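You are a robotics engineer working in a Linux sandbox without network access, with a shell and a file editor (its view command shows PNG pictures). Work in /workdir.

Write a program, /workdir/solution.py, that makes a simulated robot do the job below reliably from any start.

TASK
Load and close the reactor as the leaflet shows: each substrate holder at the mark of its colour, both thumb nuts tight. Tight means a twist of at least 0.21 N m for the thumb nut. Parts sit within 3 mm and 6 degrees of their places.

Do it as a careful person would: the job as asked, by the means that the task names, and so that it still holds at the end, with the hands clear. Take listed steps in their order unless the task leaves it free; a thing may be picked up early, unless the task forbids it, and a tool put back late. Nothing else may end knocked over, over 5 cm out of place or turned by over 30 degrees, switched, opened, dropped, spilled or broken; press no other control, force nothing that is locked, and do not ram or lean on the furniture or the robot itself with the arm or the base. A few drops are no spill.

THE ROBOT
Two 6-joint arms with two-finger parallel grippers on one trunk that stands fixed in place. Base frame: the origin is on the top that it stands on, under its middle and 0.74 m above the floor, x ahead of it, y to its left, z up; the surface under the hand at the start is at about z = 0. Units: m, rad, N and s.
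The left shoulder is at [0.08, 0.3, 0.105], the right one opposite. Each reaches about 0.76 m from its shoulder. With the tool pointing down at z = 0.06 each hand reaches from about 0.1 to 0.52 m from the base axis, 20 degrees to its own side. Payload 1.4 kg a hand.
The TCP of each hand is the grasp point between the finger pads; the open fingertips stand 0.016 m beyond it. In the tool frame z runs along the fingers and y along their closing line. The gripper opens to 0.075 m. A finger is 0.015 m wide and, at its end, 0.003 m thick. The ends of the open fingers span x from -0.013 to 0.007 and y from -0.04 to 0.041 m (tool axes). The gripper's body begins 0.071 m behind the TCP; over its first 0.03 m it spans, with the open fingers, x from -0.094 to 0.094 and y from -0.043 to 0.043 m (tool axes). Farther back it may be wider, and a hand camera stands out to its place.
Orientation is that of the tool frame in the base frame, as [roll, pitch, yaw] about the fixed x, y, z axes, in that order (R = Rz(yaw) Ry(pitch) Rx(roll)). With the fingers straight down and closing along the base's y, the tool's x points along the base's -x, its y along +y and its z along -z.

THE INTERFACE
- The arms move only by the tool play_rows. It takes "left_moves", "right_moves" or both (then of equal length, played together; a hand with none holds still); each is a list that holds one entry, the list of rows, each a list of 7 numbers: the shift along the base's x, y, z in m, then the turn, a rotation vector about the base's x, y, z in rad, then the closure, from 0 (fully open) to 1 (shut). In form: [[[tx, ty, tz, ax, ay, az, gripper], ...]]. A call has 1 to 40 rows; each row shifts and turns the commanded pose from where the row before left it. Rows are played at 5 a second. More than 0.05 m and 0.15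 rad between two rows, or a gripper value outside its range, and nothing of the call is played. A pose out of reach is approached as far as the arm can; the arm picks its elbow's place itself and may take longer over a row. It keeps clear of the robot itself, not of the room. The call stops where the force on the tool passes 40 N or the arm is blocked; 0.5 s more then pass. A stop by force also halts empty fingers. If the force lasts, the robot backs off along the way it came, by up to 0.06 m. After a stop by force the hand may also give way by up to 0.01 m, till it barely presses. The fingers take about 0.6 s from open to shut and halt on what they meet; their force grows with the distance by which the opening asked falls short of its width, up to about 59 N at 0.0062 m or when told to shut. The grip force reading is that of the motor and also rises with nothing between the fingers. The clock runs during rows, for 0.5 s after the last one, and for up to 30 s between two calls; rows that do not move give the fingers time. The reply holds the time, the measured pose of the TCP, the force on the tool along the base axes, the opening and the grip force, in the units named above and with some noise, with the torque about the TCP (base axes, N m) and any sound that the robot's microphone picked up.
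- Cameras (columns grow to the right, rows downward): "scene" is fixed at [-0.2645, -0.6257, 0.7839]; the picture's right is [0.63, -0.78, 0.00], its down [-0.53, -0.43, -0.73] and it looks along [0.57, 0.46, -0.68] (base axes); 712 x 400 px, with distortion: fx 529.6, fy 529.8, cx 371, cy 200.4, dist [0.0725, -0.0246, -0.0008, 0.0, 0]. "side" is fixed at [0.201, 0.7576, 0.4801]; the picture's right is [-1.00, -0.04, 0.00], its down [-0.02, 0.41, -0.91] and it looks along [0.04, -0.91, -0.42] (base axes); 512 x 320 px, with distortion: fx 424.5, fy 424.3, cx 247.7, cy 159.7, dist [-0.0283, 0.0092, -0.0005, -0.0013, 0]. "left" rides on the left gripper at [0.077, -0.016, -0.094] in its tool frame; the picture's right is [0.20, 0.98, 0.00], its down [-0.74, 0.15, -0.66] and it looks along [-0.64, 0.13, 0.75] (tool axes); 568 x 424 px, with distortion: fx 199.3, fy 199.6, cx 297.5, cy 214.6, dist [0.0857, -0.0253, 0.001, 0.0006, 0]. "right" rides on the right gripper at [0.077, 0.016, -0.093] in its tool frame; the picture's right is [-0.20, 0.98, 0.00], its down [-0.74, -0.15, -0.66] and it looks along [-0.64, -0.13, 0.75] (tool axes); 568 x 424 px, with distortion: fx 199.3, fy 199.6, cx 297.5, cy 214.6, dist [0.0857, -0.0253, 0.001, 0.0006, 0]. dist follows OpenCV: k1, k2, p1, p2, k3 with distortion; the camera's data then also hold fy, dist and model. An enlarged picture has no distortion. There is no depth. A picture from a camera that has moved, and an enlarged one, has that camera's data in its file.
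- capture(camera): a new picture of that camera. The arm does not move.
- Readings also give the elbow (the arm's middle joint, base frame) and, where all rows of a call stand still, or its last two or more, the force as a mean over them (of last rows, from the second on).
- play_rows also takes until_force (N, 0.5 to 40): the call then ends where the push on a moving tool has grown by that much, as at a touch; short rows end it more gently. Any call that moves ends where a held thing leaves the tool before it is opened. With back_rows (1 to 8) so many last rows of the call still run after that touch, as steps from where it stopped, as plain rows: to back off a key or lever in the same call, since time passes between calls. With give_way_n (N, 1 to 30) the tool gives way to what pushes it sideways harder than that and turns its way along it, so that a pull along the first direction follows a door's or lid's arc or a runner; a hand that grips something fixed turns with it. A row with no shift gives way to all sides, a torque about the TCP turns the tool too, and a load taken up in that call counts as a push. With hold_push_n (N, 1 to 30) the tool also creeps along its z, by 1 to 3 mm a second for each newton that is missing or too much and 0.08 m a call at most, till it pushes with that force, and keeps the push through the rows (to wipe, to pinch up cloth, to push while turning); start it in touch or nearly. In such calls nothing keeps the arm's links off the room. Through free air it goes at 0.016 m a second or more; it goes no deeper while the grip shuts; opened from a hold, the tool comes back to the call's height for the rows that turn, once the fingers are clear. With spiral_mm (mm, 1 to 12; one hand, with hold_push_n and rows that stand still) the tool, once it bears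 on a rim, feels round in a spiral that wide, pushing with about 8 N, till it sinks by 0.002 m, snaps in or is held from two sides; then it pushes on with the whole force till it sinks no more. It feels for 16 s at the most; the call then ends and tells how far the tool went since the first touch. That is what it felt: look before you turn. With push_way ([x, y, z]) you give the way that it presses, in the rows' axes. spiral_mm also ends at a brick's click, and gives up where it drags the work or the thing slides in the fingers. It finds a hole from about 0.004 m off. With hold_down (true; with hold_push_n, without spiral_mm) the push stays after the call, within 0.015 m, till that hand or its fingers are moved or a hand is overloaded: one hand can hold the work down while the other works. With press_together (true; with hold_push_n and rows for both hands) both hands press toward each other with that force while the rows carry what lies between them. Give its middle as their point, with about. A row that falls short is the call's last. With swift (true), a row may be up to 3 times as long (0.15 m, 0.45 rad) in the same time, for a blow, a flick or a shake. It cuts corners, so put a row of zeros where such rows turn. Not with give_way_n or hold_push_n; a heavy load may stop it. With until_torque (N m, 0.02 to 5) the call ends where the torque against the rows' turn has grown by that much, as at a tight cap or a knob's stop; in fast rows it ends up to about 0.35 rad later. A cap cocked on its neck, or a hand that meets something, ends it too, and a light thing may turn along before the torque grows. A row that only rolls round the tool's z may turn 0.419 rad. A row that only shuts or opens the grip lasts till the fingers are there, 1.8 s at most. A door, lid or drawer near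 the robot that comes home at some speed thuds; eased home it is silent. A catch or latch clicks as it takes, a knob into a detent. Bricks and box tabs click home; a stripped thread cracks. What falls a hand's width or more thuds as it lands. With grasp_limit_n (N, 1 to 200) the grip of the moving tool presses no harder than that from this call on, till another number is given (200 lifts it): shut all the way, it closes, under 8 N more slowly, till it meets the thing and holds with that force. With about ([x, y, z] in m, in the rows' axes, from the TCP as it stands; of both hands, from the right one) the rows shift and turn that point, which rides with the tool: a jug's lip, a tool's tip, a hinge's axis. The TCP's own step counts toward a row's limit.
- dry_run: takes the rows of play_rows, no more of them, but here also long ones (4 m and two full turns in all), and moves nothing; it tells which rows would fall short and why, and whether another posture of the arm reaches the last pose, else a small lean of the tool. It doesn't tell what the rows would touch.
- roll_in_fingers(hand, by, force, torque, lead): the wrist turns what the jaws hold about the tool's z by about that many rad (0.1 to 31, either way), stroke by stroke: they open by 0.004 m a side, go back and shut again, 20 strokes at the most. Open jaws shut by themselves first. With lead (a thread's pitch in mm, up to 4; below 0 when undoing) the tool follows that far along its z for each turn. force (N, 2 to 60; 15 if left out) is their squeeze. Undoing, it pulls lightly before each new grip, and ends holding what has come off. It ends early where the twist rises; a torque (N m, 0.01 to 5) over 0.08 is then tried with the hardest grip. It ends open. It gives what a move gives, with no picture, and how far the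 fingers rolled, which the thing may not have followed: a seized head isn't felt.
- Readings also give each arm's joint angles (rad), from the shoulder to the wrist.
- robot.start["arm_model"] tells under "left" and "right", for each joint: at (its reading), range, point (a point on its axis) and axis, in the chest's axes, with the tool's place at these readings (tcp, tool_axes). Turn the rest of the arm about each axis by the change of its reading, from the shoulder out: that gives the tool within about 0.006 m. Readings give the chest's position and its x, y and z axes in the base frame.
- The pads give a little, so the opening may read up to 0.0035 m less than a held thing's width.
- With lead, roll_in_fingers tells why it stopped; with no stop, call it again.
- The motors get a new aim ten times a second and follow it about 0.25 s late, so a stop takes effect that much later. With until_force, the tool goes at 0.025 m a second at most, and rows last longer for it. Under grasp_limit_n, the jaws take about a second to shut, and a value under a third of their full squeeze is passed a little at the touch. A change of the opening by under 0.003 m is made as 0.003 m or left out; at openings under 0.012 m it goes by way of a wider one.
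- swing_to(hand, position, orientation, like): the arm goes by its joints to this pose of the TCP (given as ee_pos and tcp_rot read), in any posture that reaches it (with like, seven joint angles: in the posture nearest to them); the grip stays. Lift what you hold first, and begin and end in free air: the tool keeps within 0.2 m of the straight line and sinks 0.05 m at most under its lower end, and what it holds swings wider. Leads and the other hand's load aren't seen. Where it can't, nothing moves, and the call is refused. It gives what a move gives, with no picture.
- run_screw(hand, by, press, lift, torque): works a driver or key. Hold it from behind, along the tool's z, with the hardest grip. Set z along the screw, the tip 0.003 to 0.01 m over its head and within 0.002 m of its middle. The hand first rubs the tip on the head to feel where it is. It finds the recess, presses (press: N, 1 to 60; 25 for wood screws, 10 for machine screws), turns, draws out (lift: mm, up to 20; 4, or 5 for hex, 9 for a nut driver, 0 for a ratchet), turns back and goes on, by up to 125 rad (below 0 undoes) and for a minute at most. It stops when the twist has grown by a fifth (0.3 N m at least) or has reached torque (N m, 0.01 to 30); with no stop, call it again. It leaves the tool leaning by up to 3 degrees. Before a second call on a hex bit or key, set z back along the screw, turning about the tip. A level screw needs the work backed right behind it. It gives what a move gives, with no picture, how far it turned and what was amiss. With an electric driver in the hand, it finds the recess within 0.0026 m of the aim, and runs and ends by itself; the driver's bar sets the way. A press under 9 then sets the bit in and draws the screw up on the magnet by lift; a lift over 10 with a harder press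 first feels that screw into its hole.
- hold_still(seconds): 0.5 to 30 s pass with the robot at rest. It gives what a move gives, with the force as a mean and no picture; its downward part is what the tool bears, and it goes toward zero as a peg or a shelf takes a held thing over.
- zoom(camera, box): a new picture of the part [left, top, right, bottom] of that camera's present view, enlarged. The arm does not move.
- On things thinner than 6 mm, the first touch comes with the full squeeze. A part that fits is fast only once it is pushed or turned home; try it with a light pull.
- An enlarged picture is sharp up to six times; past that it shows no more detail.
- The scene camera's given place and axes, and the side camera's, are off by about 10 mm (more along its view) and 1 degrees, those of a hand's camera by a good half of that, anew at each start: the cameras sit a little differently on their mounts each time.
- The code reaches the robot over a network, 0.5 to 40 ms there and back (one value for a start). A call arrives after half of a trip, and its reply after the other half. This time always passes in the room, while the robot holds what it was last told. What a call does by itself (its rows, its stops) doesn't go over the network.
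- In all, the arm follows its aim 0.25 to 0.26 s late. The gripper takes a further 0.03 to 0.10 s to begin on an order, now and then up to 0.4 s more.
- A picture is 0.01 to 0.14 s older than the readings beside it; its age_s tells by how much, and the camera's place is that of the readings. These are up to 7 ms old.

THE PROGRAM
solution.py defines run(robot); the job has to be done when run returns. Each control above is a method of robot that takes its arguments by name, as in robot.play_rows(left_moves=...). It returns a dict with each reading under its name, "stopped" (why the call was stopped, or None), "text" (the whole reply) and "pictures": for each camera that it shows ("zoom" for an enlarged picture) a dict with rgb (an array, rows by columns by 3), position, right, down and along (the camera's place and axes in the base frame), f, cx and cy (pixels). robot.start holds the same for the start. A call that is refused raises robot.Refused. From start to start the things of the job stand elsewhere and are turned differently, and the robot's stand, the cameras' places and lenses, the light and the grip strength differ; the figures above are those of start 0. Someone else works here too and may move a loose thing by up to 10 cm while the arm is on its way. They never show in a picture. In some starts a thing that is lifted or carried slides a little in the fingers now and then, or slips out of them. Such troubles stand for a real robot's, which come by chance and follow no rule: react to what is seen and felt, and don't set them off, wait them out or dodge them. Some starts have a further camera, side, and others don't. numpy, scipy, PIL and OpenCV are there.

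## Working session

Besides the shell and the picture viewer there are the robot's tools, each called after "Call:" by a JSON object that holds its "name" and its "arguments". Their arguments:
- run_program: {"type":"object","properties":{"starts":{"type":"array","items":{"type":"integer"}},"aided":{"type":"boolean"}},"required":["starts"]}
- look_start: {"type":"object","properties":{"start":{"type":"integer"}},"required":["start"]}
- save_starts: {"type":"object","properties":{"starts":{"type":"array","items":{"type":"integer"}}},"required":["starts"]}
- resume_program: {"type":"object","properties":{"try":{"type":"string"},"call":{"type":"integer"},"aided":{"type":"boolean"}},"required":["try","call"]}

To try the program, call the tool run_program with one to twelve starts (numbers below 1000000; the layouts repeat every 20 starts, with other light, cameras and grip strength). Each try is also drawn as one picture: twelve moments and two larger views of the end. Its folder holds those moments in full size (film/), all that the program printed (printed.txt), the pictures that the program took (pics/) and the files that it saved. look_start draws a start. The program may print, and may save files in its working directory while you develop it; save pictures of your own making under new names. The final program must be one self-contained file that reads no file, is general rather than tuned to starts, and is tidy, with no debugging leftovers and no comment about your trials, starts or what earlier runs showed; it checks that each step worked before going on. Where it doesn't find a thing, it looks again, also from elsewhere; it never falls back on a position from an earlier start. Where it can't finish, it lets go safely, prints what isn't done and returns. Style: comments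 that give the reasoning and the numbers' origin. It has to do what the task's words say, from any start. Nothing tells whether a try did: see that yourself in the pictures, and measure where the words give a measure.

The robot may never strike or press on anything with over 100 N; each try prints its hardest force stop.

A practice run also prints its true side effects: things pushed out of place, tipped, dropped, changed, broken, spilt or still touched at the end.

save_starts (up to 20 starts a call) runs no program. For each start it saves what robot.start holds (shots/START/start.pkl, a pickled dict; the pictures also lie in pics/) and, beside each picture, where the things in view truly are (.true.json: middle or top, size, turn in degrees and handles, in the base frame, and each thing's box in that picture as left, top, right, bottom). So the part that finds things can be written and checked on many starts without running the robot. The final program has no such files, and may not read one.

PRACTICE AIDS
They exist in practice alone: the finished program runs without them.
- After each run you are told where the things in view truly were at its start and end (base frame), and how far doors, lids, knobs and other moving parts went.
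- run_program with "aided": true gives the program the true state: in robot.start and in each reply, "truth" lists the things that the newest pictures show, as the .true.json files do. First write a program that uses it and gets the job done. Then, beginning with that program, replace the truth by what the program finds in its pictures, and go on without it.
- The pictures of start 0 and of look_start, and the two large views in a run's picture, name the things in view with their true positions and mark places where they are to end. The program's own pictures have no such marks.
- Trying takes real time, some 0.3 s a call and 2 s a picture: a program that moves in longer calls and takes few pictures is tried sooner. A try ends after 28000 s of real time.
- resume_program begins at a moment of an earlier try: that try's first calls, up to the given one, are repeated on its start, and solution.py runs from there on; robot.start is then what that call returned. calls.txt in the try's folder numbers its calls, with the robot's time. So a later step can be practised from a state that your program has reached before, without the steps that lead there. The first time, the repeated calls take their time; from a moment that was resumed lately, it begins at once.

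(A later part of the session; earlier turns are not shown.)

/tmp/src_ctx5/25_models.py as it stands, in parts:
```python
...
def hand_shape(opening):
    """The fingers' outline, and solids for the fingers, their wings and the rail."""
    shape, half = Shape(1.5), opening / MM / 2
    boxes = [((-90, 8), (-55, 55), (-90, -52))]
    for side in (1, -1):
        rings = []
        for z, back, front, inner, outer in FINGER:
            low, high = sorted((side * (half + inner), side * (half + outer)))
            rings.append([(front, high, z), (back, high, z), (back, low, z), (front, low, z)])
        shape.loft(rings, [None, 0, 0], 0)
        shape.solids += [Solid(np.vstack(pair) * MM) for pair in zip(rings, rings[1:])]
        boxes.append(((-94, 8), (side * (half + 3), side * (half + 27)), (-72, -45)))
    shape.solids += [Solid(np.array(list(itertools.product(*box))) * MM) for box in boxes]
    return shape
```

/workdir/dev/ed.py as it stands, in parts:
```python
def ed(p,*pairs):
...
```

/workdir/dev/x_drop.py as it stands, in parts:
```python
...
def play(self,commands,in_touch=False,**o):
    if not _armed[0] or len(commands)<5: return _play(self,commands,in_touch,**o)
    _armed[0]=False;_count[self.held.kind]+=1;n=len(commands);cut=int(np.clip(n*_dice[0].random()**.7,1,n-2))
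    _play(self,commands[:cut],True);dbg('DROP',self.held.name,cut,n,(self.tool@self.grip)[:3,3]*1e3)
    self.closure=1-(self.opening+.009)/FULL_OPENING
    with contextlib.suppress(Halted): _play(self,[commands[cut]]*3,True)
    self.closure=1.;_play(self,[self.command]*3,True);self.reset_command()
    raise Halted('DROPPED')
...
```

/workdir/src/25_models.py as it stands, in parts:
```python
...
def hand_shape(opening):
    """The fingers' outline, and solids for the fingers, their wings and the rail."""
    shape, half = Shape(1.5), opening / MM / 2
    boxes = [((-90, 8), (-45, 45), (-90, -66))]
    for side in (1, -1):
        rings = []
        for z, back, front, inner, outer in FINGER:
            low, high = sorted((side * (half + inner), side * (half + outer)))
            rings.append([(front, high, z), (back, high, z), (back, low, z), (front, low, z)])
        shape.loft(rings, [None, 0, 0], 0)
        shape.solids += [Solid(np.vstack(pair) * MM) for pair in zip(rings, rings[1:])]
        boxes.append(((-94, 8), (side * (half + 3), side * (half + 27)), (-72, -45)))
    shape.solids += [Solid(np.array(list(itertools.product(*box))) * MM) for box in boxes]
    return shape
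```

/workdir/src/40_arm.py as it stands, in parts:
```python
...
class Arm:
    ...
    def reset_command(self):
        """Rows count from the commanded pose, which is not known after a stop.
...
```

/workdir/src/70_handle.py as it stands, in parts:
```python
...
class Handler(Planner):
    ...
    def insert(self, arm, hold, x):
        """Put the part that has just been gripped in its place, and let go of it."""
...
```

```bash
cd /workdir && cat src/70_handle.py
```

```text
# ---------------------------------------------------------------------------------------------
# Picking up and putting down
# ---------------------------------------------------------------------------------------------

class Handler(Planner):
    def over(self, room, tool, least):
        """Joint angles above the pose, high enough to travel from, or else as clear as can be."""
        postures = [room.arm.within_reach(shifted(tool, UP * least))]
        with contextlib.suppress(Trouble):
            for height in np.arange(least + 0.01, 0.2, 0.01):
                postures.append(room.arm.within_reach(shifted(tool, UP * height)))
        return postures[np.minimum(room.arm_gap(np.array(postures)), 0.012).argmax()]

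    def rise(self, arm, least=0.03):
        arm.glide(arm.tool_at(self.over(self.room(arm), arm.tool, least)), 8 * MM)

    def approach(self, arm, tool, opening):
        """Bring the empty hand over the pose."""
        self.park(self.other(arm))
        room = self.room(arm)
        arm.closure = 1 - opening / FULL_OPENING
        room.go_to_first([self.over(room, tool, 0.04)])

    def pick(self, arm, part, hold, opening):
        """Come down on the part in two stages, looking before each, and grip it."""
        kind, tool = part.kind, part.frame @ hold
        deeper = 1.5 * MM * min(sum(norm((tool - failed)[:3, 3]) < 0.02 for failed in self.failed_picks), 2)
        self.failed_picks.append(tool)
        self.approach(arm, part.frame @ hold, opening)
        for gone in self.forget_gone(sort_pixels(arm.look(part.corners, 0.09)), part.at, 0.1):
            raise Trouble(f'the {gone.name} has been moved')
        fingers = apply(part.frame @ hold, hand_shape(opening).corners)
        height = part.corners[:, 2].max() - fingers[:, 2].min() + 5 * MM
        for doubt, above, tolerance in ((8 * MM, height, 2.5 * MM), (2 * MM, 0.0, 1.5 * MM)):
            view, before = arm.look(part.corners, 0.02), part.frame
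            share = refit([view], part, leeway([doubt, doubt, 1 * MM], [0.005, 0.005, 0.02]), 5 * MM,
                          [view.hand] + self.bodies([part]), good=0.9)
            dbg('pick', part.name, share, step_between(before, part.frame) * 1e3)  #DBG
            keep('pick', (kind.name, part.frame))  #DBG
            if share < 0.55:
                raise Trouble(f'the {part.name} does not lie as it did')
            tool = part.frame @ hold @ pose(at=UP * deeper)
            between_fingers = UP - tool[2, 1] * tool[:3, 1]
            arm.settle(shifted(tool, between_fingers * above / between_fingers[2]), tolerance)
        arm.set_fingers(0)
        if not kind.fills(arm.opening):
            arm.set_fingers(opening)
            raise Trouble(f'the fingers have missed the {part.name}')
        self.failed_picks.pop()
        # The pads centre the part between them and turn it square.
        grip = inverse(arm.tool) @ part.frame
        dbg('gripped', arm.opening, step_between(inverse(hold), grip) * 1e3)  #DBG
        arm.grip = pose(turn_onto((grip @ hold)[:3, 1], EY) @ grip[:3, :3], grip[:3, 3] * [1, 0, 1])
        arm.held, part.taken_from = part, part.frame

    def let_go(self, arm, room):
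        part, arm.held = arm.held, None
        part.frame = arm.tool @ arm.grip
        arm.set_fingers(part.kind.width + room)
        self.rise(arm)

    def set_down(self, arm, frame):
        """Carry the held part to the frame and leave it there."""
        part, room = arm.held, self.room(arm)
        tool = self.landing(arm, frame)
        self.rise(arm)
        room.go_to_first([self.over(room, tool, 0.03)])
        with contextlib.suppress(Trouble):
            self.see_grip(arm, arm.look(apply(arm.tool @ arm.grip, part.shape.corners), 0.015), anew=True)
        tool = self.landing(arm, frame)
        arm.settle(shifted(tool, 8 * MM * UP), 3 * MM)
        arm.glide(shifted(tool, -2.5 * MM * UP), 3 * MM, in_touch=True)
        arm.relax()
        self.let_go(arm, ROOM_TO_PICK)
        part.frame = pose(frame[:3, :3], np.append(part.at[:2], frame[2, 3]))

    def take_bearings(self, arm, points):
        """Correct the hand's pose by where the block shows, with the parts that sit snugly in it.
        Returns a close view of the points."""
        snug = [part for part in self.parts if part.place is not None and part.kind not in (HOLDER, NUT)]
        block = joined([self.block] + snug)
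        wide, close = arm.look(block.corners, 0.01), arm.look(points, 0.012)
        others = [each.hand() for each in self.arms] + self.bodies([self.block] + snug)
        others += [Body(each.held.shape, each.tool @ each.grip) for each in self.arms if each.held]
        fresh = np.array_equal(arm.drift, np.eye(4))
        share = refit([wide, close], block, leeway(4 * MM, 0.015), 5 * MM, others, good=0.9 if fresh else 0.75)
        dbg('bearings', arm.name, share, step_between(self.block.frame, block.frame) * 1e3)  #DBG
        if share < 0.5:
            raise Trouble('the block is not where it was')
        correction = self.block.frame @ inverse(block.frame)
        arm.drift = correction @ arm.drift
        for thing in (close, close.hand):
            thing.frame = correction @ thing.frame
        close.correction = correction  #DBG
        return close

    def see_grip(self, arm, view, anew):
        """Find how the part sits in the fingers: it can pivot about their closing line, and slide."""
        part, tool = arm.held, view.hand.frame
        expected, others = tool @ arm.grip, [view.hand] + self.bodies()
        pads = tool @ pose(at=(0, 0, FINGERTIP - part.kind.bite / 2))
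        loose = leeway([3 * MM, 0.5 * MM, 2 * MM], [0.01, 0.1, 0.02], tool[:3, :3])
        # One picture tells distance poorly, so once that is known it is left alone if possible.
        line = np.append(unit(expected[:3, 3] - view.at), [0, 0, 0])
        searches = [(loose + np.outer(line, line) / (0.2 * MM) ** 2, (-1, 0, 1), [(0, 0)]),
                    (loose, (-7, -5, -3, -2, -1, 0, 1, 2, 3, 5, 7), [(0, 0), (0, 2), (0, 4), (0, 7), (-2, 0), (2, 0), (-4, 0), (4, 0)])]
        best = (-1.0, None)
        for weight, pivots, slides in searches[anew:]:
            for pivot, (aside, out) in itertools.product(pivots, slides):
                part.frame = pads @ pose(rot(EY * 0.035 * pivot), (aside * MM, 0, out * MM)) @ inverse(pads) @ expected
                fit([view], [part], {part: weight}, COARSE_TO_FINE[-3:], others)
                step = step_between(expected, part.frame)
                # Rims lie close together and are easily mixed up: in doubt the part has not moved.
                score = support(view, part, others, 0.3 * MM)[0] - min(norm(step[3:]) + 10 * norm(step[:3]), 0.1)
                best = max(best, (score, part.frame), key=lambda found: found[0])
            if best[0] > 0.65:
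                break
        dbg('grip', best[0], step_between(arm.grip, inverse(tool) @ best[1]) * 1e3)  #DBG
        if best[0] < 0.3:
            raise Trouble(f'it does not show how the {part.name} is held')
        part.frame = best[1]
        arm.grip = inverse(tool) @ part.frame

    def call_watcher(self, arm):
        """Have the other hand look at the held part from the side, if it can get there."""
        watcher, corners = self.other(arm), apply(arm.tool @ arm.grip, arm.held.shape.corners)
        unsure = (self.block.frame[:3, 0] if arm.held.kind is BAR
                  else unit((arm.tool @ arm.mount)[:3, 3] - corners.mean(0)))
        for slants in ((45 * DEG, 75 * DEG), (30 * DEG, 60 * DEG)):
            with contextlib.suppress(NoWay):
                self.face(watcher, corners, (0.2, 0.38), slants, lambda sights: 0.7 * (sights @ unsure) ** 2, [arm.hand()])
                self.take_bearings(watcher, corners - 0.02 * UP)
                return

    def ask_watcher(self, arm):
        """Correct the hand's pose by where the other hand sees the held part: above all along the
        line of sight of its own camera, and for the bar in every way."""
        part, before = arm.held, arm.held.frame
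        view = self.other(arm).look(part.corners, 0.02)
        own_sight = turn_onto(UP, (arm.tool @ arm.mount)[:3, 3] - part.at)
        loose = leeway(4 * MM, 0.02) if part.kind is BAR else leeway([1 * MM, 1 * MM, 3 * MM], 0.005, own_sight)
        share = refit([view], part, loose, 5 * MM if part.kind is BAR else 2 * MM,
                      [view.hand, arm.hand()] + self.bodies(), good=0.9, across=view.frame[:3, :3])
        dbg('watch', share, step_between(before, part.frame) * 1e3, 'from', unit(view.at - part.at), norm(view.at - part.at))  #DBG
        keep('watch', (part.kind.name, part.frame, self.block.frame, arm.hand().frame, before))  #DBG
        if share > 0.55:
            arm.drift = part.frame @ inverse(before) @ arm.drift
        return share > 0.55

    def sight(self, arm, anew=False):
        """See where the hand is over the block, and how the part sits in the fingers."""
        kind, corners = arm.held.kind, apply(arm.tool @ arm.grip, arm.held.shape.corners)
        # The bar hides the block from the hand that holds it.
        view = arm.look(corners, 0.012) if kind is BAR else self.take_bearings(arm, np.vstack([corners, corners - 0.02 * UP]))
        self.see_grip(arm, view, anew)
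        if kind is not BAR: keep('sight', (kind.name, inverse(view.correction) @ arm.held.frame, inverse(view.correction) @ self.block.frame))  #DBG
        for _ in range(3):
            if self.other(arm).parked or self.ask_watcher(arm):
                return
            self.call_watcher(arm)
            arm.held.frame = arm.tool @ arm.grip
        self.park(self.other(arm))

    def bring(self, arm, hold, x):
        """Bring the held part to just over its place."""
        self.park(self.other(arm))
        kind, room = arm.held.kind, self.room(arm)
        tools, costs = seating_costs(room, kind, self.seat(kind, x), hold)
        if costs.min() == math.inf:
            raise Trouble(f'the {arm.held.name} cannot be put in as it is held')
        tool, depth = tools[costs.argmin()], kind.entry - kind.seat
        self.rise(arm)
        room.go_to_first([self.over(room, tool, depth + 0.02)])
        arm.glide(shifted(tool, UP * (depth + 10 * MM)))
        self.sight(arm, anew=True)

    def misalignment(self, arm, x):
        """The middle of the held part's underside, and the step that would take it to where it
        begins to enter."""
        part, block = arm.held, self.block
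        part.frame = arm.tool @ arm.grip
        axis = part.axis * np.sign(part.axis[2])
        foot = part.at - part.kind.half * axis
        if part.kind is BAR:
            turn = min((step_between(part.frame, frame)[3:] for frame in around(block.frame, BAR)), key=norm)
        else:
            turn = rotvec(turn_onto(axis, block.axis))
        miss = np.append(apply(block.frame, (x, 0, part.kind.entry)) - foot, turn)
        dbg(' miss', miss * 1e3, [(t['centre'], t['tilt']) for t in self.robot.last.get('truth') or [] if 'centre' in t and norm(t['centre'] - part.at) < 0.012])  #DBG
        return foot, miss

    def depth(self, kind, miss):
        """How far a part has entered; of the bar, the end that is behind."""
        return miss[2] - (kind is BAR) * STUDS[1] * abs(miss[3:] @ self.block.frame[:3, 1])

    def line_up(self, arm, x, aim):
        """Hover about 6 mm up, so that a dip would land the part at aim from its place."""
        for tolerance in np.linspace(0.5, 1.2, 16) * MM:
            foot, miss = self.misalignment(arm, x)
            height, way = -miss[2], arm.dip_way(foot)
            landing = miss + aim - height * way
            off = norm(landing[:2]) + abs(landing[5]) * STUDS[1]
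            if not 3 * MM < height < 10 * MM or off > 4 * MM or norm(landing[3:5]) > 0.03:
                arm.shift(foot, miss + aim - 6 * MM * way)
                self.sight(arm)
            elif off > tolerance:
                dbg('NUDGE', landing * 1e3)  #DBG
                arm.nudge(foot, landing, arm.held.kind is BAR)
            else:
                break

    def press_home(self, arm, x):
        """Lower the part; wherever it sticks, work it to and fro and push a little harder.
        Tells whether it got past the rim."""
        kind, push, before, step = arm.held.kind, 0, 0.0, 7 * MM
        limit = {LINER: 25, LID: 25, BAR: 3}.get(kind, 5)  # only liners and lids are push fits
        for _ in range(20):
            self.sight(arm)
            foot, miss = self.misalignment(arm, x)
            depth, left = self.depth(kind, miss), kind.entry - kind.seat - miss[2]
            stuck = depth - before < 0.6 * step
            if left < 3 * MM and push >= min(limit, 10) and depth - before < 1.5 * MM:
                break
            if stuck and depth < 3 * MM and (push >= min(limit, 10) or norm(miss[:2]) > 1.8 * MM):
                return False
            if left < -4 * MM or depth - before < 1 * MM and push >= limit:
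                break
            push = min(push + 5 * (stuck or left < 3 * MM and push < 10), limit)
            dbg('PUSH', push)  #DBG
            before, step = depth, np.clip(left, 2 * MM, 8 * MM if push else 14 * MM)
            miss[:2] *= depth < 5 * MM or not (push or kind is BAR)  # from then on the bore or stud guides it
            miss[2] = -step if depth > 3 * MM else -4 * MM
            if not push:
                arm.shift(foot, miss, in_touch=True)
            elif kind is BAR:
                arm.wiggle(foot, miss, push, sway=3 * MM if depth < 3 * MM else 1 * MM)
            else:
                arm.wiggle(foot, miss, push, twist=0.15)
        arm.relax()
        self.sight(arm)
        self.misalignment(arm, x)  #DBG
        return depth > 3 * MM

    def start_thread(self, arm, x):
        """Press the nut lightly onto the stud's tip, where it centres itself, and turn it so that
        the thread catches. Tells whether it got there."""
        for depth in (0.8 * MM, 0, -1 * MM):  # once it has been pressed, the height seen matters less
            self.sight(arm)
            foot, miss = self.misalignment(arm, x)
            if norm(miss[:2]) > 2.2 * MM:
                break
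            on_tip = miss[2] > depth and norm(miss[:2]) < 1.3 * MM
            miss[2], miss[5] = min(miss[2] - 2 * MM, 0), -NUT.turns[1] * on_tip
            arm.shift(foot, miss, push=3)
            if on_tip:
                arm.relax()
                self.sight(arm); self.misalignment(arm, x)  #DBG
                return True
        return False

    def dip_in(self, arm, x):
        """Line the held part up and dip it in. If it lands on the rim, lift it and aim a little aside.
        The other hand watches from then on, and from the start at the studs, which are hard to see."""
        kind, aim = arm.held.kind, np.zeros(6)
        for attempt in range(7):
            if attempt in (2, 4) or attempt == 0 and kind.entry == STUD_TOP:
                self.call_watcher(arm)
                self.sight(arm)
            self.line_up(arm, x, aim)
            foot, miss = self.misalignment(arm, x)
            above = arm.tool
            dbg('DIP', attempt)  #DBG
            arm.dip(foot, -miss[2], 4 * MM if kind is NUT else 7 * MM)
            if self.start_thread(arm, x) if kind is NUT else self.press_home(arm, x):
                return
            arm.glide(above, in_touch=True)
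            self.sight(arm)
            aim[:3] = 0.6 * MM * math.sqrt(attempt) * rot(UP * 2.4 * attempt)[0]  # a sunflower spiral
        raise Trouble(f'the {arm.held.name} does not go in')

    def is_partly_in(self, arm, x):
        miss = self.misalignment(arm, x)[1]
        return norm(miss[:2]) < 5 * MM and self.depth(arm.held.kind, miss) > 3 * MM and norm(miss[3:]) < 10 * DEG

    def insert(self, arm, hold, x):
        """Put the part that has just been gripped in its place, and let go of it."""
        if self.is_partly_in(arm, x):
            self.press_home(arm, x)
        else:
            self.bring(arm, hold, x)
            slid = step_between(inverse(hold), arm.grip)
            if norm(slid[:3]) > 6 * MM or norm(slid[3:]) > 6 * DEG:
                self.bring(arm, inverse(arm.grip), x)
            self.dip_in(arm, x)
        self.let_go(arm, ROOM_TO_LET_GO)

    def height_on_axis(self, view, part, seat, expected):
        """The height of the part's underside if the view shows it on the vertical through its seat."""
        kind, others, best = part.kind, [arm.hand() for arm in self.arms] + self.bodies([part]), (0.5, math.inf)
        heights = np.arange(min(kind.seat, NUT_DOWN), kind.entry + MM, 1.5 * MM)
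        for height, turn in itertools.product([expected, *heights], (0, 10, 20) if kind is NUT else (0,)):
            guess = Part(kind, seat @ pose(rot(UP * turn * DEG), UP * (height - kind.seat)))
            fit([view], [guess], {guess: leeway([0.3 * MM, 0.3 * MM, 2 * MM], [0.01, 0.01, 0.1])},
                COARSE_TO_FINE[-4:], others)
            share, length = support(view, guess, others)
            seen = guess.at[2] - kind.half
            score = share * min(length / 25, 1) - min(20 * abs(seen - expected), 0.1)
            if score > best[0]: self.seat_guess = guess.frame  #DBG
            best = max(best, (score, seen))
        dbg('SEAT', part.name, best[0], (best[1] - expected) * 1e3, step_between(seat, getattr(self, 'seat_guess', seat)) * 1e3)  #DBG
        keep('seat', (kind.name, inverse(view.correction) @ getattr(self, 'seat_guess', seat), inverse(view.correction) @ self.block.frame))  #DBG
        return best[1]

    def check_place(self, arm, part, x, expected):
        """See whether the part is at x with its underside at the expected height; in doubt, also
        from elsewhere. One that stands proud of its seat still counts as loose."""
        kind, seat, seen = part.kind, self.seat(part.kind, x), []
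        corners = apply(seat, kind.shape.corners)
        span = np.vstack([corners, corners + UP * (kind.entry - kind.seat)])
        span = span[span[:, 2] > BLOCK_TOP]
        part.frame = shifted(seat, UP * (expected - kind.seat))
        arm = arm if self.other(arm).parked else self.other(arm)  # a watching hand sees it better
        while len(seen) < 3 and all(abs(height - expected) > 2.5 * MM for height in seen):
            if seen:
                last = unit((arm.tool @ arm.mount)[:3, 3] - part.at)
                self.face(arm, span, (0.17, 0.3), (25 * DEG, 55 * DEG), lambda sights: sights @ last,
                          self.bodies([part, self.block]))
            seen.append(self.height_on_axis(self.take_bearings(arm, span), part, seat, expected))
        height = expected if abs(seen[-1] - expected) <= 2.5 * MM else np.median(seen)
        if height == math.inf:
            self.forget(part)
            raise Trouble(f'the {part.name} is not in its place')
        part.frame = shifted(seat, UP * (height - kind.seat))
        part.place = x if height <= kind.seat else None
```

```bash
cd /workdir && cat src/75_nuts.py src/80_job.py; cat dev/m3.py dev/x_drop.py dev/ed.py
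```

```text
# ---------------------------------------------------------------------------------------------
# Screwing the nuts down
# ---------------------------------------------------------------------------------------------

PITCH = 1.25 * MM / (2 * math.pi)  # M8, per radian
NUT_OPENING = 46 * MM
# The task asks for 0.21 N m; the joints' friction adds up to 0.15 N m to the reading.
TIGHT = 0.45
# The pads slip on the knurl at about 0.012 N m for each newton, so this grip cannot overdo it.
NUT_SQUEEZE = 55
NUT_ON_PADS = -3 * MM  # under load the knurl tends to roll off the pads' front edge


class Fitter(Handler):
    def plan_strokes(self, nut):
        """The arm with the longest clockwise stroke on the nut, its tool pose at the start of that
        stroke (from the nut's middle), and the stroke's angle."""
        best, notch = (0.0, None), 5 * DEG
        for arm in self.arms:
            room = self.room(arm, [nut], alone=True)
            for lean in np.arange(-45, 46, 5) * DEG:
                holds = turns_about(2, np.zeros(3), -np.arange(0, 4 * math.pi, notch)) @ grasp(NUT, lean, NUT_ON_PADS)
                tools = pose(at=nut.at) @ holds
                joints = arm.joints_for(tools)
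                good = (arm.linkage.spare(joints) > 0.07) & (joints[:, 2] > 0.95)
                good[good] = room.arm_gap(joints[good], with_fingers=False) > 8 * MM
                good[good] = room.gap(spread(tools[good], hand_shape(NUT_OPENING).skin)) > 4 * MM
                first = 0
                for last in range(len(good)):
                    first = first if good[last] else last + 1
                    stroke = (last - first) * notch
                    score = stroke * math.cos(1.5 * lean)
                    best = max(best, (score, arm, holds[min(first, last)], stroke), key=lambda way: way[0])
        if best[0] < 20 * DEG:
            raise Trouble('no arm can turn the thumb nut')
        dbg('ARC', best[1].name, best[3] / DEG, angle_between(best[2][:3, 2], -UP) / DEG)  #DBG
        return best[1:]

    def screw(self, nut):
        """Run the nut down to its spring pack or, once it is there, give it up to two thirds of a turn.
        Tells whether it got tight."""
        arm, hold, stroke = self.plan_strokes(nut)
        lowest = min(NUT_DOWN, nut.at[2] - NUT.half - 0.8 * MM)

        def turn(start, end, gripping):
            angles = np.linspace(start, end, math.ceil(abs(end - start) / 0.125) + 1)[1:]
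            tools = turns_about(2, nut.at, -angles) @ pose(at=nut.at) @ hold
            tools[:, 2, 3] -= gripping * PITCH * (angles - start)
            # A light push helps the thread to catch.
            arm.steer(arm.joints_for(tools), gripping, 3 * (gripping and to_go(NUT_DOWN) > 7 * math.pi))
            nut.frame = moved(nut.frame, -gripping * (end - start) * np.append(PITCH * UP, UP))

        def to_go(height):
            return (nut.at[2] - NUT.half - height) / PITCH

        self.approach(arm, pose(at=nut.at) @ hold, NUT_OPENING)
        self.take_bearings(arm, nut.corners)
        arm.settle(pose(at=nut.at + UP * (NUT.bite + 5 * MM)) @ hold, 2.5 * MM)
        arm.settle(pose(at=nut.at) @ hold, 1.5 * MM)
        angle, twist = 0.0, 0.0
        while twist < TIGHT and to_go(lowest) > 0:
            if angle:
                turn(angle, 0, False)
            angle = 0.0
            arm.set_fingers(0, NUT_SQUEEZE)
            if not NUT.fills(arm.opening):
                raise Trouble('the fingers have missed the thumb nut')
            while twist < TIGHT and to_go(lowest) > 0 and angle < stroke - DEG:
                # The twist can only be read at rest, so the last 0.8 mm are made in small steps.
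                step = min(max(to_go(NUT_DOWN + 0.8 * MM), 4 * DEG if twist > 0.2 else 10 * DEG), stroke - angle)
                turn(angle, angle + step, True)
                angle, twist = angle + step, arm.torque[2]
                dbg('TQ', round(twist * 100), arm.force.round(), round(arm.opening * 1e4), round(angle / DEG), round(nut.at[2] * 1e3, 2))  #DBG
            arm.set_fingers(NUT_OPENING)
        self.rise(arm)
        self.check_place(arm, nut, nut.place, nut.at[2] - NUT.half)
        if twist >= TIGHT and to_go(NUT_DOWN + 1.5 * MM) > 0:
            raise Trouble('the thumb nut binds before it is down')
        return twist >= TIGHT


# ---------------------------------------------------------------------------------------------
# The job
# ---------------------------------------------------------------------------------------------

PATIENCE = 14  # moves and mishaps allowed for each of the leaflet's steps


class Hopeless(Exception):
    """The job cannot be finished."""


class Job(Fitter):
    def __init__(self, robot):
        super().__init__(robot)
        self.in_work = None  # the part last taken in hand, and its place
        # Tightening one nut eases the other, so the nuts take turns until three in a row are tight.
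        self.turns_at_nuts, self.tight_in_a_row = 0, 0

    def undone(self):
        fitted = {(part.kind, part.place) for part in self.parts}
        return [step for step in LEAFLET if step not in fitted]

    def next_part(self, kind, x):
        """The part to put in at x. Near and upright ones go first, which makes room for the awkward ones."""
        for searched in range(3):
            if searched:
                self.sought_in_vain.clear()
                self.search()
            parts = [part for part in self.loose_parts(kind) if part.colour == self.colour_for(kind, x)]
            if parts:
                return min(parts, key=lambda part: norm(part.at - self.seat(kind, x)[:3, 3]) - 0.3 * part.axis[2])
        raise Hopeless(f'a {kind.name} is nowhere to be seen')

    def move_part(self, kind, x):
        """Take a part of the kind to its place, or one stopover nearer to it."""
        part = self.next_part(kind, x)
        if norm((part.at - self.seat(kind, x)[:3, 3])[:2]) > MM:
            self.inspect(part)
        arm, hold, opening, stopover = self.plan(part, x)
        self.pick(arm, part, hold, opening)
        self.in_work = part, x
        if stopover is None:
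            self.insert(arm, hold, x)
            self.check_place(arm, part, x, kind.seat)
        else:
            self.set_down(arm, stopover)
        if kind is NUT and part.place is not None:
            self.screw(part)  # on the stud's tip it is easily knocked off

    def tighten(self):
        x = STUDS[self.turns_at_nuts % 2]
        nut = next(part for part in self.parts if (part.kind, part.place) == (NUT, x))
        self.in_work = nut, x
        self.tight_in_a_row = self.tight_in_a_row + 1 if self.screw(nut) else 0
        self.turns_at_nuts += 1

    def advance(self):
        """Do the next thing that is to be done."""
        if not self.colours:
            self.calibrate()
        elif not self.surveyed:
            self.survey()
        elif self.undone():
            self.move_part(*self.undone()[0])
        else:
            self.tighten()
        self.in_work = None
        snapshot(self)  #DBG

    def put_aside(self, arm):
        """Set the held part down at the nearest free place, upright if the grip allows.
        The bar is best put back on its strips of wood."""
        frames = sorted((way[0] for way in self.stopovers(arm.held)),
                        key=lambda frame: norm(frame[:3, 3] - arm.tool[:3, 3]) - frame[2, 2])
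        frames.insert(0 if arm.held.kind is BAR else len(frames), arm.held.taken_from)
        for frame in frames:
            with contextlib.suppress(Trouble):
                self.landing(arm, frame)
                break
        else:
            raise Trouble(f'there is nowhere to put the {arm.held.name} down')
        self.set_down(arm, frame)

    def free_hands(self):
        """Leave whatever is in the fingers where it is safe, and get clear of things."""
        for arm in self.arms:
            arm.relax()
            if arm.held and not arm.held.kind.fills(arm.opening):  # it has slipped out
                arm.held.frame = arm.tool @ arm.grip
                self.forget(arm.held)
                arm.held = None
            if arm.held and self.is_partly_in(arm, self.in_work[1]):
                self.let_go(arm, ROOM_TO_LET_GO)
            elif arm.held:
                self.put_aside(arm)
            elif arm.closure == 1:
                arm.set_fingers(max(arm.opening + ROOM_TO_LET_GO, 0.03))
            if self.room(arm).arm_gap(arm.joints) < 0.01:
                with contextlib.suppress(Trouble):  # a detour may still lead away from here
                    self.rise(arm)

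    def recover(self):
        """After a mishap: free the hands, and look how things stand now."""
        self.free_hands()
        if self.in_work:
            part, x = self.in_work
            arm = self.check_block()
            self.in_work = None
            if norm((part.at - self.seat(part.kind, x)[:3, 3])[:2]) < 0.02:  # it may have got home all the same
                self.parts += [part] * (part not in self.parts)
                self.check_place(arm, part, x, part.kind.seat if part.place is None else part.at[2] - part.kind.half)
        if self.surveyed:
            self.search()

    def work(self):
        tries, upset = collections.Counter(), False
        while self.undone() or self.tight_in_a_row < 3:
            stage = self.surveyed, len(self.undone())
            tries[stage] += 1
            if tries[stage] > PATIENCE:
                raise Hopeless('the same step has failed too often')
            if _clock[1] > 3300: raise Hopeless('time cap')  #DBG
            try:
                if upset:
                    self.recover()
                self.advance()
                upset = False
            except (Trouble, self.robot.Refused) as trouble:
                print(f'Looking again: {trouble}.')
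                dbg('TROUBLE', trouble, '>'.join(f.name for f in __import__('traceback').extract_tb(trouble.__traceback__)))  #DBG
                upset = True

    def finish(self):
        """Draw both hands back, and tell how far the job has got."""
        for _ in range(3):
            with contextlib.suppress(Trouble, self.robot.Refused):
                self.free_hands()
                for arm in self.arms:
                    self.park(arm)
                break
        undone = collections.Counter(kind.name for kind, _ in self.undone())
        for name, count in undone.items():
            print(f'Not done: {count} x {name} not in place.')
        if self.tight_in_a_row < 3:
            print('Not done: the thumb nuts are not tight.')
        elif not undone:
            print('The reactor is loaded and closed.')


def run(robot):
    robot = Log(robot)  #DBG
    job = Job(robot)
    try:
        for arm in job.arms:  # up and back from the parts, before anything is known of them
            with contextlib.suppress(Halted):
                arm.follow([np.append(-0.25, PARKED[1:])])
        job.work()
    except Hopeless as reason:
        print(f'Giving up: {reason}.')
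    finally:
        job.finish()
import sys;sys.path.insert(0,'/workdir/dev')
import dv;from dv import *
for a in sys.argv[1:]:
    w=world('runs/'+a,cls=Job);k,x=[s for s in w.undone() if w.loose_parts(s[0])][0 if '82' not in a else -1];p=w.loose_parts(k)[0];print(a,p.name,p.at,p.axis)
    holds = np.array([[end @ grasp(k, lean) for lean in LEANS] for end in (np.eye(4), FLIP)])
    T=(around(p.frame,k)@holds[:,:,None]).reshape(-1,4,4);T=T[T[:,2,2]<-.3]
    for arm in w.arms:
        room=w.room(arm,[p],alone=True);J=arm.joints_for(T);ok=(arm.linkage.spare(J)>.06)&(abs(J[:,5])<1.79);print(arm.name,'reach',ok.sum())
        if not ok.any(): continue
        wide=room.arm_gap(J[ok],with_fingers=False);skin=hand_shape(k.width+.007).skin;m=np.clip(-0.1*skin[:,2],0,5*MM)
        P=spread(T[ok],skin);D=np.minimum(room.tree.query(P)[0],P[...,2])-m;g2=room.gap(P+.01*UP)
        for i in np.argsort(-np.minimum(D.min(1),wide))[:4]: print('  lean %.0f wide %.1f gap %.1f gap2 %.1f'%(np.arccos(-T[ok][i,2,2])/DEG,wide[i]*1e3,D[i].min()*1e3,g2[i]*1e3),skin[D[i].argmin()]*1e3,P[i,D[i].argmin()]*1e3)


# ---- practice only: let go of the part on the way, to exercise the recovery ----
P_DROP={LINER:.15,HOLDER:.2,LID:.25,BAR:.55,SPRING:.35,NUT:.35}
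_follow,_play,_armed,_dice,_count=Arm.follow,Arm.play,[False],[None],collections.Counter()
def follow(self,waypoints):
    _armed[0]=bool(self.held) and _dice[0].random()<P_DROP[self.held.kind] and _count[self.held.kind]<2
    try: _follow(self,waypoints)
    finally: _armed[0]=False
def play(self,commands,in_touch=False,**o):
    if not _armed[0] or len(commands)<5: return _play(self,commands,in_touch,**o)
    _armed[0]=False;_count[self.held.kind]+=1;n=len(commands);cut=int(np.clip(n*_dice[0].random()**.7,1,n-2))
    _play(self,commands[:cut],True);dbg('DROP',self.held.name,cut,n,(self.tool@self.grip)[:3,3]*1e3)
    self.closure=1-(self.opening+.009)/FULL_OPENING
    with contextlib.suppress(Halted): _play(self,[commands[cut]]*3,True)
    self.closure=1.;_play(self,[self.command]*3,True);self.command=self.joints
    raise Halted('DROPPED')
Arm.follow,Arm.play=follow,play
_run,_stock=run,Job.take_stock
def take_stock(self,*a):
    if self.surveyed and _clock[1]-self.t0>650: raise Hopeless('stage cap')
    return _stock(self,*a)
Job.take_stock=take_stock
_adv,_work=Job.advance,Job.work
def advance(self):
    if self.surveyed and _clock[1]-self.t0>650: raise Hopeless('stage cap')
    n=len(self.undone()),self.surveyed,self.turns_at_nuts,sum(_count.values())
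    try: _adv(self)
    finally:
        if n!=(len(self.undone()),self.surveyed,self.turns_at_nuts,sum(_count.values())): self.t0=_clock[1]
def work(self):
    self.t0=0
    while True:
        try: return _work(self)
        except Hopeless as e:
            if 'time cap' in str(e) or not self.undone(): raise
            k,x=self.undone()[0];dbg('SKIP',k.name,e);print('SKIP',k.name,e);self.t0=_clock[1];snapshot(self)
            if k is BAR or k is SPRING or k is NUT: raise
            for s in [s for s in self.undone() if s[1]==x and s[0] is not BAR]: LEAFLET.remove(s)
            with contextlib.suppress(Trouble): self.free_hands()
            self.in_work=None
Job.advance,Job.work=advance,work
def run(robot):
    _dice[0]=np.random.default_rng(int(robot.start['pictures']['scene']['rgb'].sum()))
    import builtins
    global print
    def print(*a):
        if not a[0].startswith('Looking') or 'file' in a: builtins.print(*a)
    print=lambda *a,**k: builtins.print(*a,**k) if k or not a[0].startswith('Looking') else None
    _run(robot)
def guarded(f):
    def g(self):
        try: return f(self)
        except (Trouble,Hopeless,self.robot.Refused): raise
        except Exception as e:
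            dbg('EXC',__import__('traceback').format_exc());raise Trouble(repr(e))
    return g
Job.advance,Job.recover=guarded(Job.advance),guarded(Job.recover)
def ed(p,*pairs):
    p='/workdir/'+p;s=open(p).read()
    for a,b in zip(pairs[::2],pairs[1::2]):
        if isinstance(a,tuple):
            i=s.index(a[0]);j=s.index(a[1],i) if a[1] else len(s);s=s[:i]+b+s[j:]
        else:
            assert s.count(a)==1,(p,s.count(a),a);s=s.replace(a,b)
    open(p,'w').write(s)
```

```bash
cd /workdir && python - <<'E'
import sys;sys.path.insert(0,'dev')
from ed import ed
ed('src/25_models.py',"boxes = [((-90, 8), (-55, 55), (-90, -52))]","boxes = [((-90, 8), (-45, 45), (-90, -66))]")
ed('dev/x_drop.py',"self.command=self.joints","self.reset_command()")
E
./build.sh; cat dev/dv.py | head -60; python dev/m3.py 031_start86 031_start96 031_start82
```

```text
2423 solution.py
import sys,glob,pickle,time
sys.path.insert(0,'/workdir/dev');sys.path.insert(0,'/workdir')
for _f in sorted(glob.glob('/workdir/src/*.py')): exec(compile(open(_f).read(),_f,'exec'))
from log import loadlog,withrgb
from mont import mont
from lay import things
np.set_printoptions(precision=2,suppress=True,linewidth=200)
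def camframe(p):
    U,_,V=np.linalg.svd(np.array([p['right'],p['down'],p['along']]).T);return pose(U@V,p['position'])
def draw(view,bodies,others=(),up=1):
    im=cv2.resize(view.rgb,None,fx=up,fy=up,interpolation=cv2.INTER_CUBIC)
    for b in bodies:
        P,_,w=b.edges_in(view,list(bodies)+list(others))
        for u,ww in zip(view.project(apply(b.frame,P)),w):
            u=(u+.5)*up-.5
            cv2.circle(im,(int(round(u[0]*16)),int(round(u[1]*16))),12,(255,0,0) if ww==1 else (255,255,0),-1,cv2.LINE_AA,4)
    return im
def show(ims,cols=3,scale=1): mont(ims,'/workdir/pics/m.png',cols,scale)
def zooms(d):
    L=loadlog(d);last=L[0][3];out=[]
    for n,name,kw,r,t in L:
        if 'left_ee_pos' in r: last=r
        if name=='zoom': out.append((kw['camera'],r['pictures']['zoom'],last,n))
    return L,out
def shape_ba(mk,p,groups,reach=0.001,iters=4,prior=2.0):
    """groups: list of (views, body, others); each group has a free pose. Returns params."""
    p=np.array(p,float);p0=p.copy()
    for it in range(iters):
        S=mk(p);D=[]
        for k in range(len(p)):
            for e in(1e-4,-1e-4):
                q=p.copy();q[k]+=e;E=mk(q).edges
                if len(E)==len(S.edges): D.append((E[:,:3]-S.edges[:,:3])/e);break
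        D=np.array(D);key={tuple(e[:6]):i for i,e in enumerate(S.edges)}
        H=np.diag(np.ones(len(p))/np.array(prior)**2);g=H@(p0-p);rs=[]
        for views,b,oth in groups:
            b.shape=S;fit(views,[b],{b:leeway(.01,.1)},[reach*1.5,reach],oth)
            Hs=np.zeros((len(p)+6,)*2);gs=np.zeros(len(p)+6);Hs[-6:,-6:]=leeway(.01,.1)
            for v in views:
                P,T,w=b.edges_in(v,oth)
                if len(P)<6: continue
                idx=[key[tuple(np.r_[a,c])] for a,c in zip(P,T)]
                W=apply(b.frame,P);u,n,rate=v.edge_normals(W,T@b.frame[:3,:3].T)
                wd=max(1.5,reach*v.pixels_per_metre(b.at));o,d=v.nearest_edges(u,n,wd)
                Jm=np.c_[np.einsum('kni,ni->nk',D[:,idx],rate@b.frame[:3,:3]),rate,np.cross(W-b.at,rate)]
                tr=w*d/(1+(o/wd/.5)**2)**2;Hs+=Jm.T@(Jm*tr[:,None]);gs+=Jm.T@(o*tr);rs+=list(np.abs(o[d>.3]))
            n=len(p);X=Hs[:n,n:]@np.linalg.inv(Hs[n:,n:]);H+=Hs[:n,:n]-X@Hs[n:,:n];g+=gs[:n]-X@gs[n:]
        p=p+np.linalg.solve(H,g)
    print(p,'+-',np.sqrt(np.diag(np.linalg.inv(H))),'med px',np.median(rs));return p
def ba2(mk,p,prior,groups,reaches,lee=leeway(.01,.015)):
    """groups: [frame,[(view,arg)...]] ; frame is refined in place (group[0])"""
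    p=np.array(p,float);p0=p.copy();F0=[g[0] for g in groups];n=len(p);prior=np.ones(n)*prior
    for it,reach in enumerate(reaches):
        N=n+6*len(groups);H=np.zeros((N,N));g=np.zeros(N);H[:n,:n]=np.diag(prior**-2.)*(1e6 if it<2 else 1);g[:n]=H[:n,:n]@(p0-p);cache={};rs=[]
        for gi,G in enumerate(groups):
            sl=slice(n+6*gi,n+6*gi+6);le=G[2] if len(G)>2 else lee;H[sl,sl]=le;g[sl]=le@step_between(G[0],F0[gi])
            for v,arg in G[1]:
                if arg not in cache:
                    S=mk(p,arg);D=[]
                    for k in range(n):
031_start86 clamp bar [ 0.36 -0.14  0.01] [0.01 0.04 1.  ]
left reach 14
  lean 22 wide 30.0 gap -0.3 gap2 5.1 [-36.46 -32.13 -20.58] [ 335.81 -170.89   55.73]
  lean 27 wide 30.0 gap -0.8 gap2 5.3 [  8.  -47.5 -45. ] [ 304.94 -123.41   59.78]
  lean 17 wide 30.0 gap -1.4 gap2 3.1 [-26.8  -35.24 -28.04] [ 330.57 -164.42   57.57]
  lean 37 wide 29.6 gap -2.1 gap2 5.7 [  8.  -47.5 -49.5] [ 301.85 -113.62   57.65]
right reach 41
  lean 7 wide 30.0 gap -0.7 gap2 4.5 [  7.    37.42 -33.29] [ 324.7  -153.03   56.04]
  lean 12 wide 30.0 gap -0.8 gap2 5.3 [  7.    37.42 -33.29] [ 323.54 -149.29   56.39]
  lean 17 wide 30.0 gap -0.9 gap2 5.5 [-26.   47.5 -45. ] [ 302.34 -115.17   58.11]
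  lean 7 wide 28.1 gap -1.1 gap2 1.0 [-17.14 -35.24 -28.04] [ 329.91 -162.61   52.19]
031_start96 clamp bar [ 0.36 -0.13  0.  ] [-0.   -0.01  1.  ]
left reach 13
  lean 20 wide 28.7 gap -2.5 gap2 2.5 [  7.    38.42 -41.62] [339.17 -87.92  55.99]
  lean 35 wide 24.6 gap -2.9 gap2 1.8 [ -1.71  47.5  -45.  ] [334.14 -78.19  56.87]
  lean 25 wide 29.9 gap -2.9 gap2 2.1 [  8.   47.5 -45. ] [333.94 -78.17  56.77]
  lean 30 wide 26.7 gap -3.0 gap2 1.8 [  3.14  47.5  -45.  ] [334.13 -78.19  56.66]
right reach 21
  lean 1 wide 20.2 gap -2.1 gap2 2.0 [  2.17  38.97 -37.02] [361.49 -90.    54.93]
  lean 15 wide 12.5 gap -2.4 gap2 2.6 [ -7.49  38.97 -37.02] [358.48 -89.66  56.87]
  lean 5 wide 25.5 gap -2.5 gap2 2.4 [-54.07  38.42 -38.79] [421.4  -97.6   52.38]
  lean 20 wide 8.9 gap -2.5 gap2 2.5 [  7.    38.42 -41.62] [339.17 -87.92  55.99]
031_start82 thumb nut [ 0.47 -0.11  0.02] [ 0.73 -0.68  0.  ]
left reach 37
  lean 46 wide -15.3 gap -1.1 gap2 5.8 [ 7.   21.85 16.  ] [480.07 -94.58  -1.14]
  lean 62 wide -17.3 gap -6.8 gap2 2.6 [ 7.   21.85 16.  ] [ 472.42 -101.87   -6.84]
  lean 48 wide -17.9 gap -3.6 gap2 6.4 [  7.   -21.85  16.  ] [ 459.75 -115.46   -3.64]
  lean 66 wide -19.4 gap -7.0 gap2 2.2 [ 7.   21.85 16.  ] [ 473.23 -102.98   -7.02]
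right reach 137
  lean 36 wide 30.0 gap -1.8 gap2 8.2 [-5.   21.85 16.  ] [ 457.42 -115.04   -1.82]
  lean 38 wide 30.0 gap -2.1 gap2 7.9 [-5.   21.85 16.  ] [ 462.53 -119.56   -2.07]
  lean 36 wide 17.7 gap -2.1 gap2 5.7 [  7.   -21.85  16.  ] [ 457.55 -114.9    -2.11]
  lean 36 wide 24.0 gap -2.2 gap2 6.0 [-89.14  46.   -49.5 ] [ 529.18 -169.94  103.53]
```

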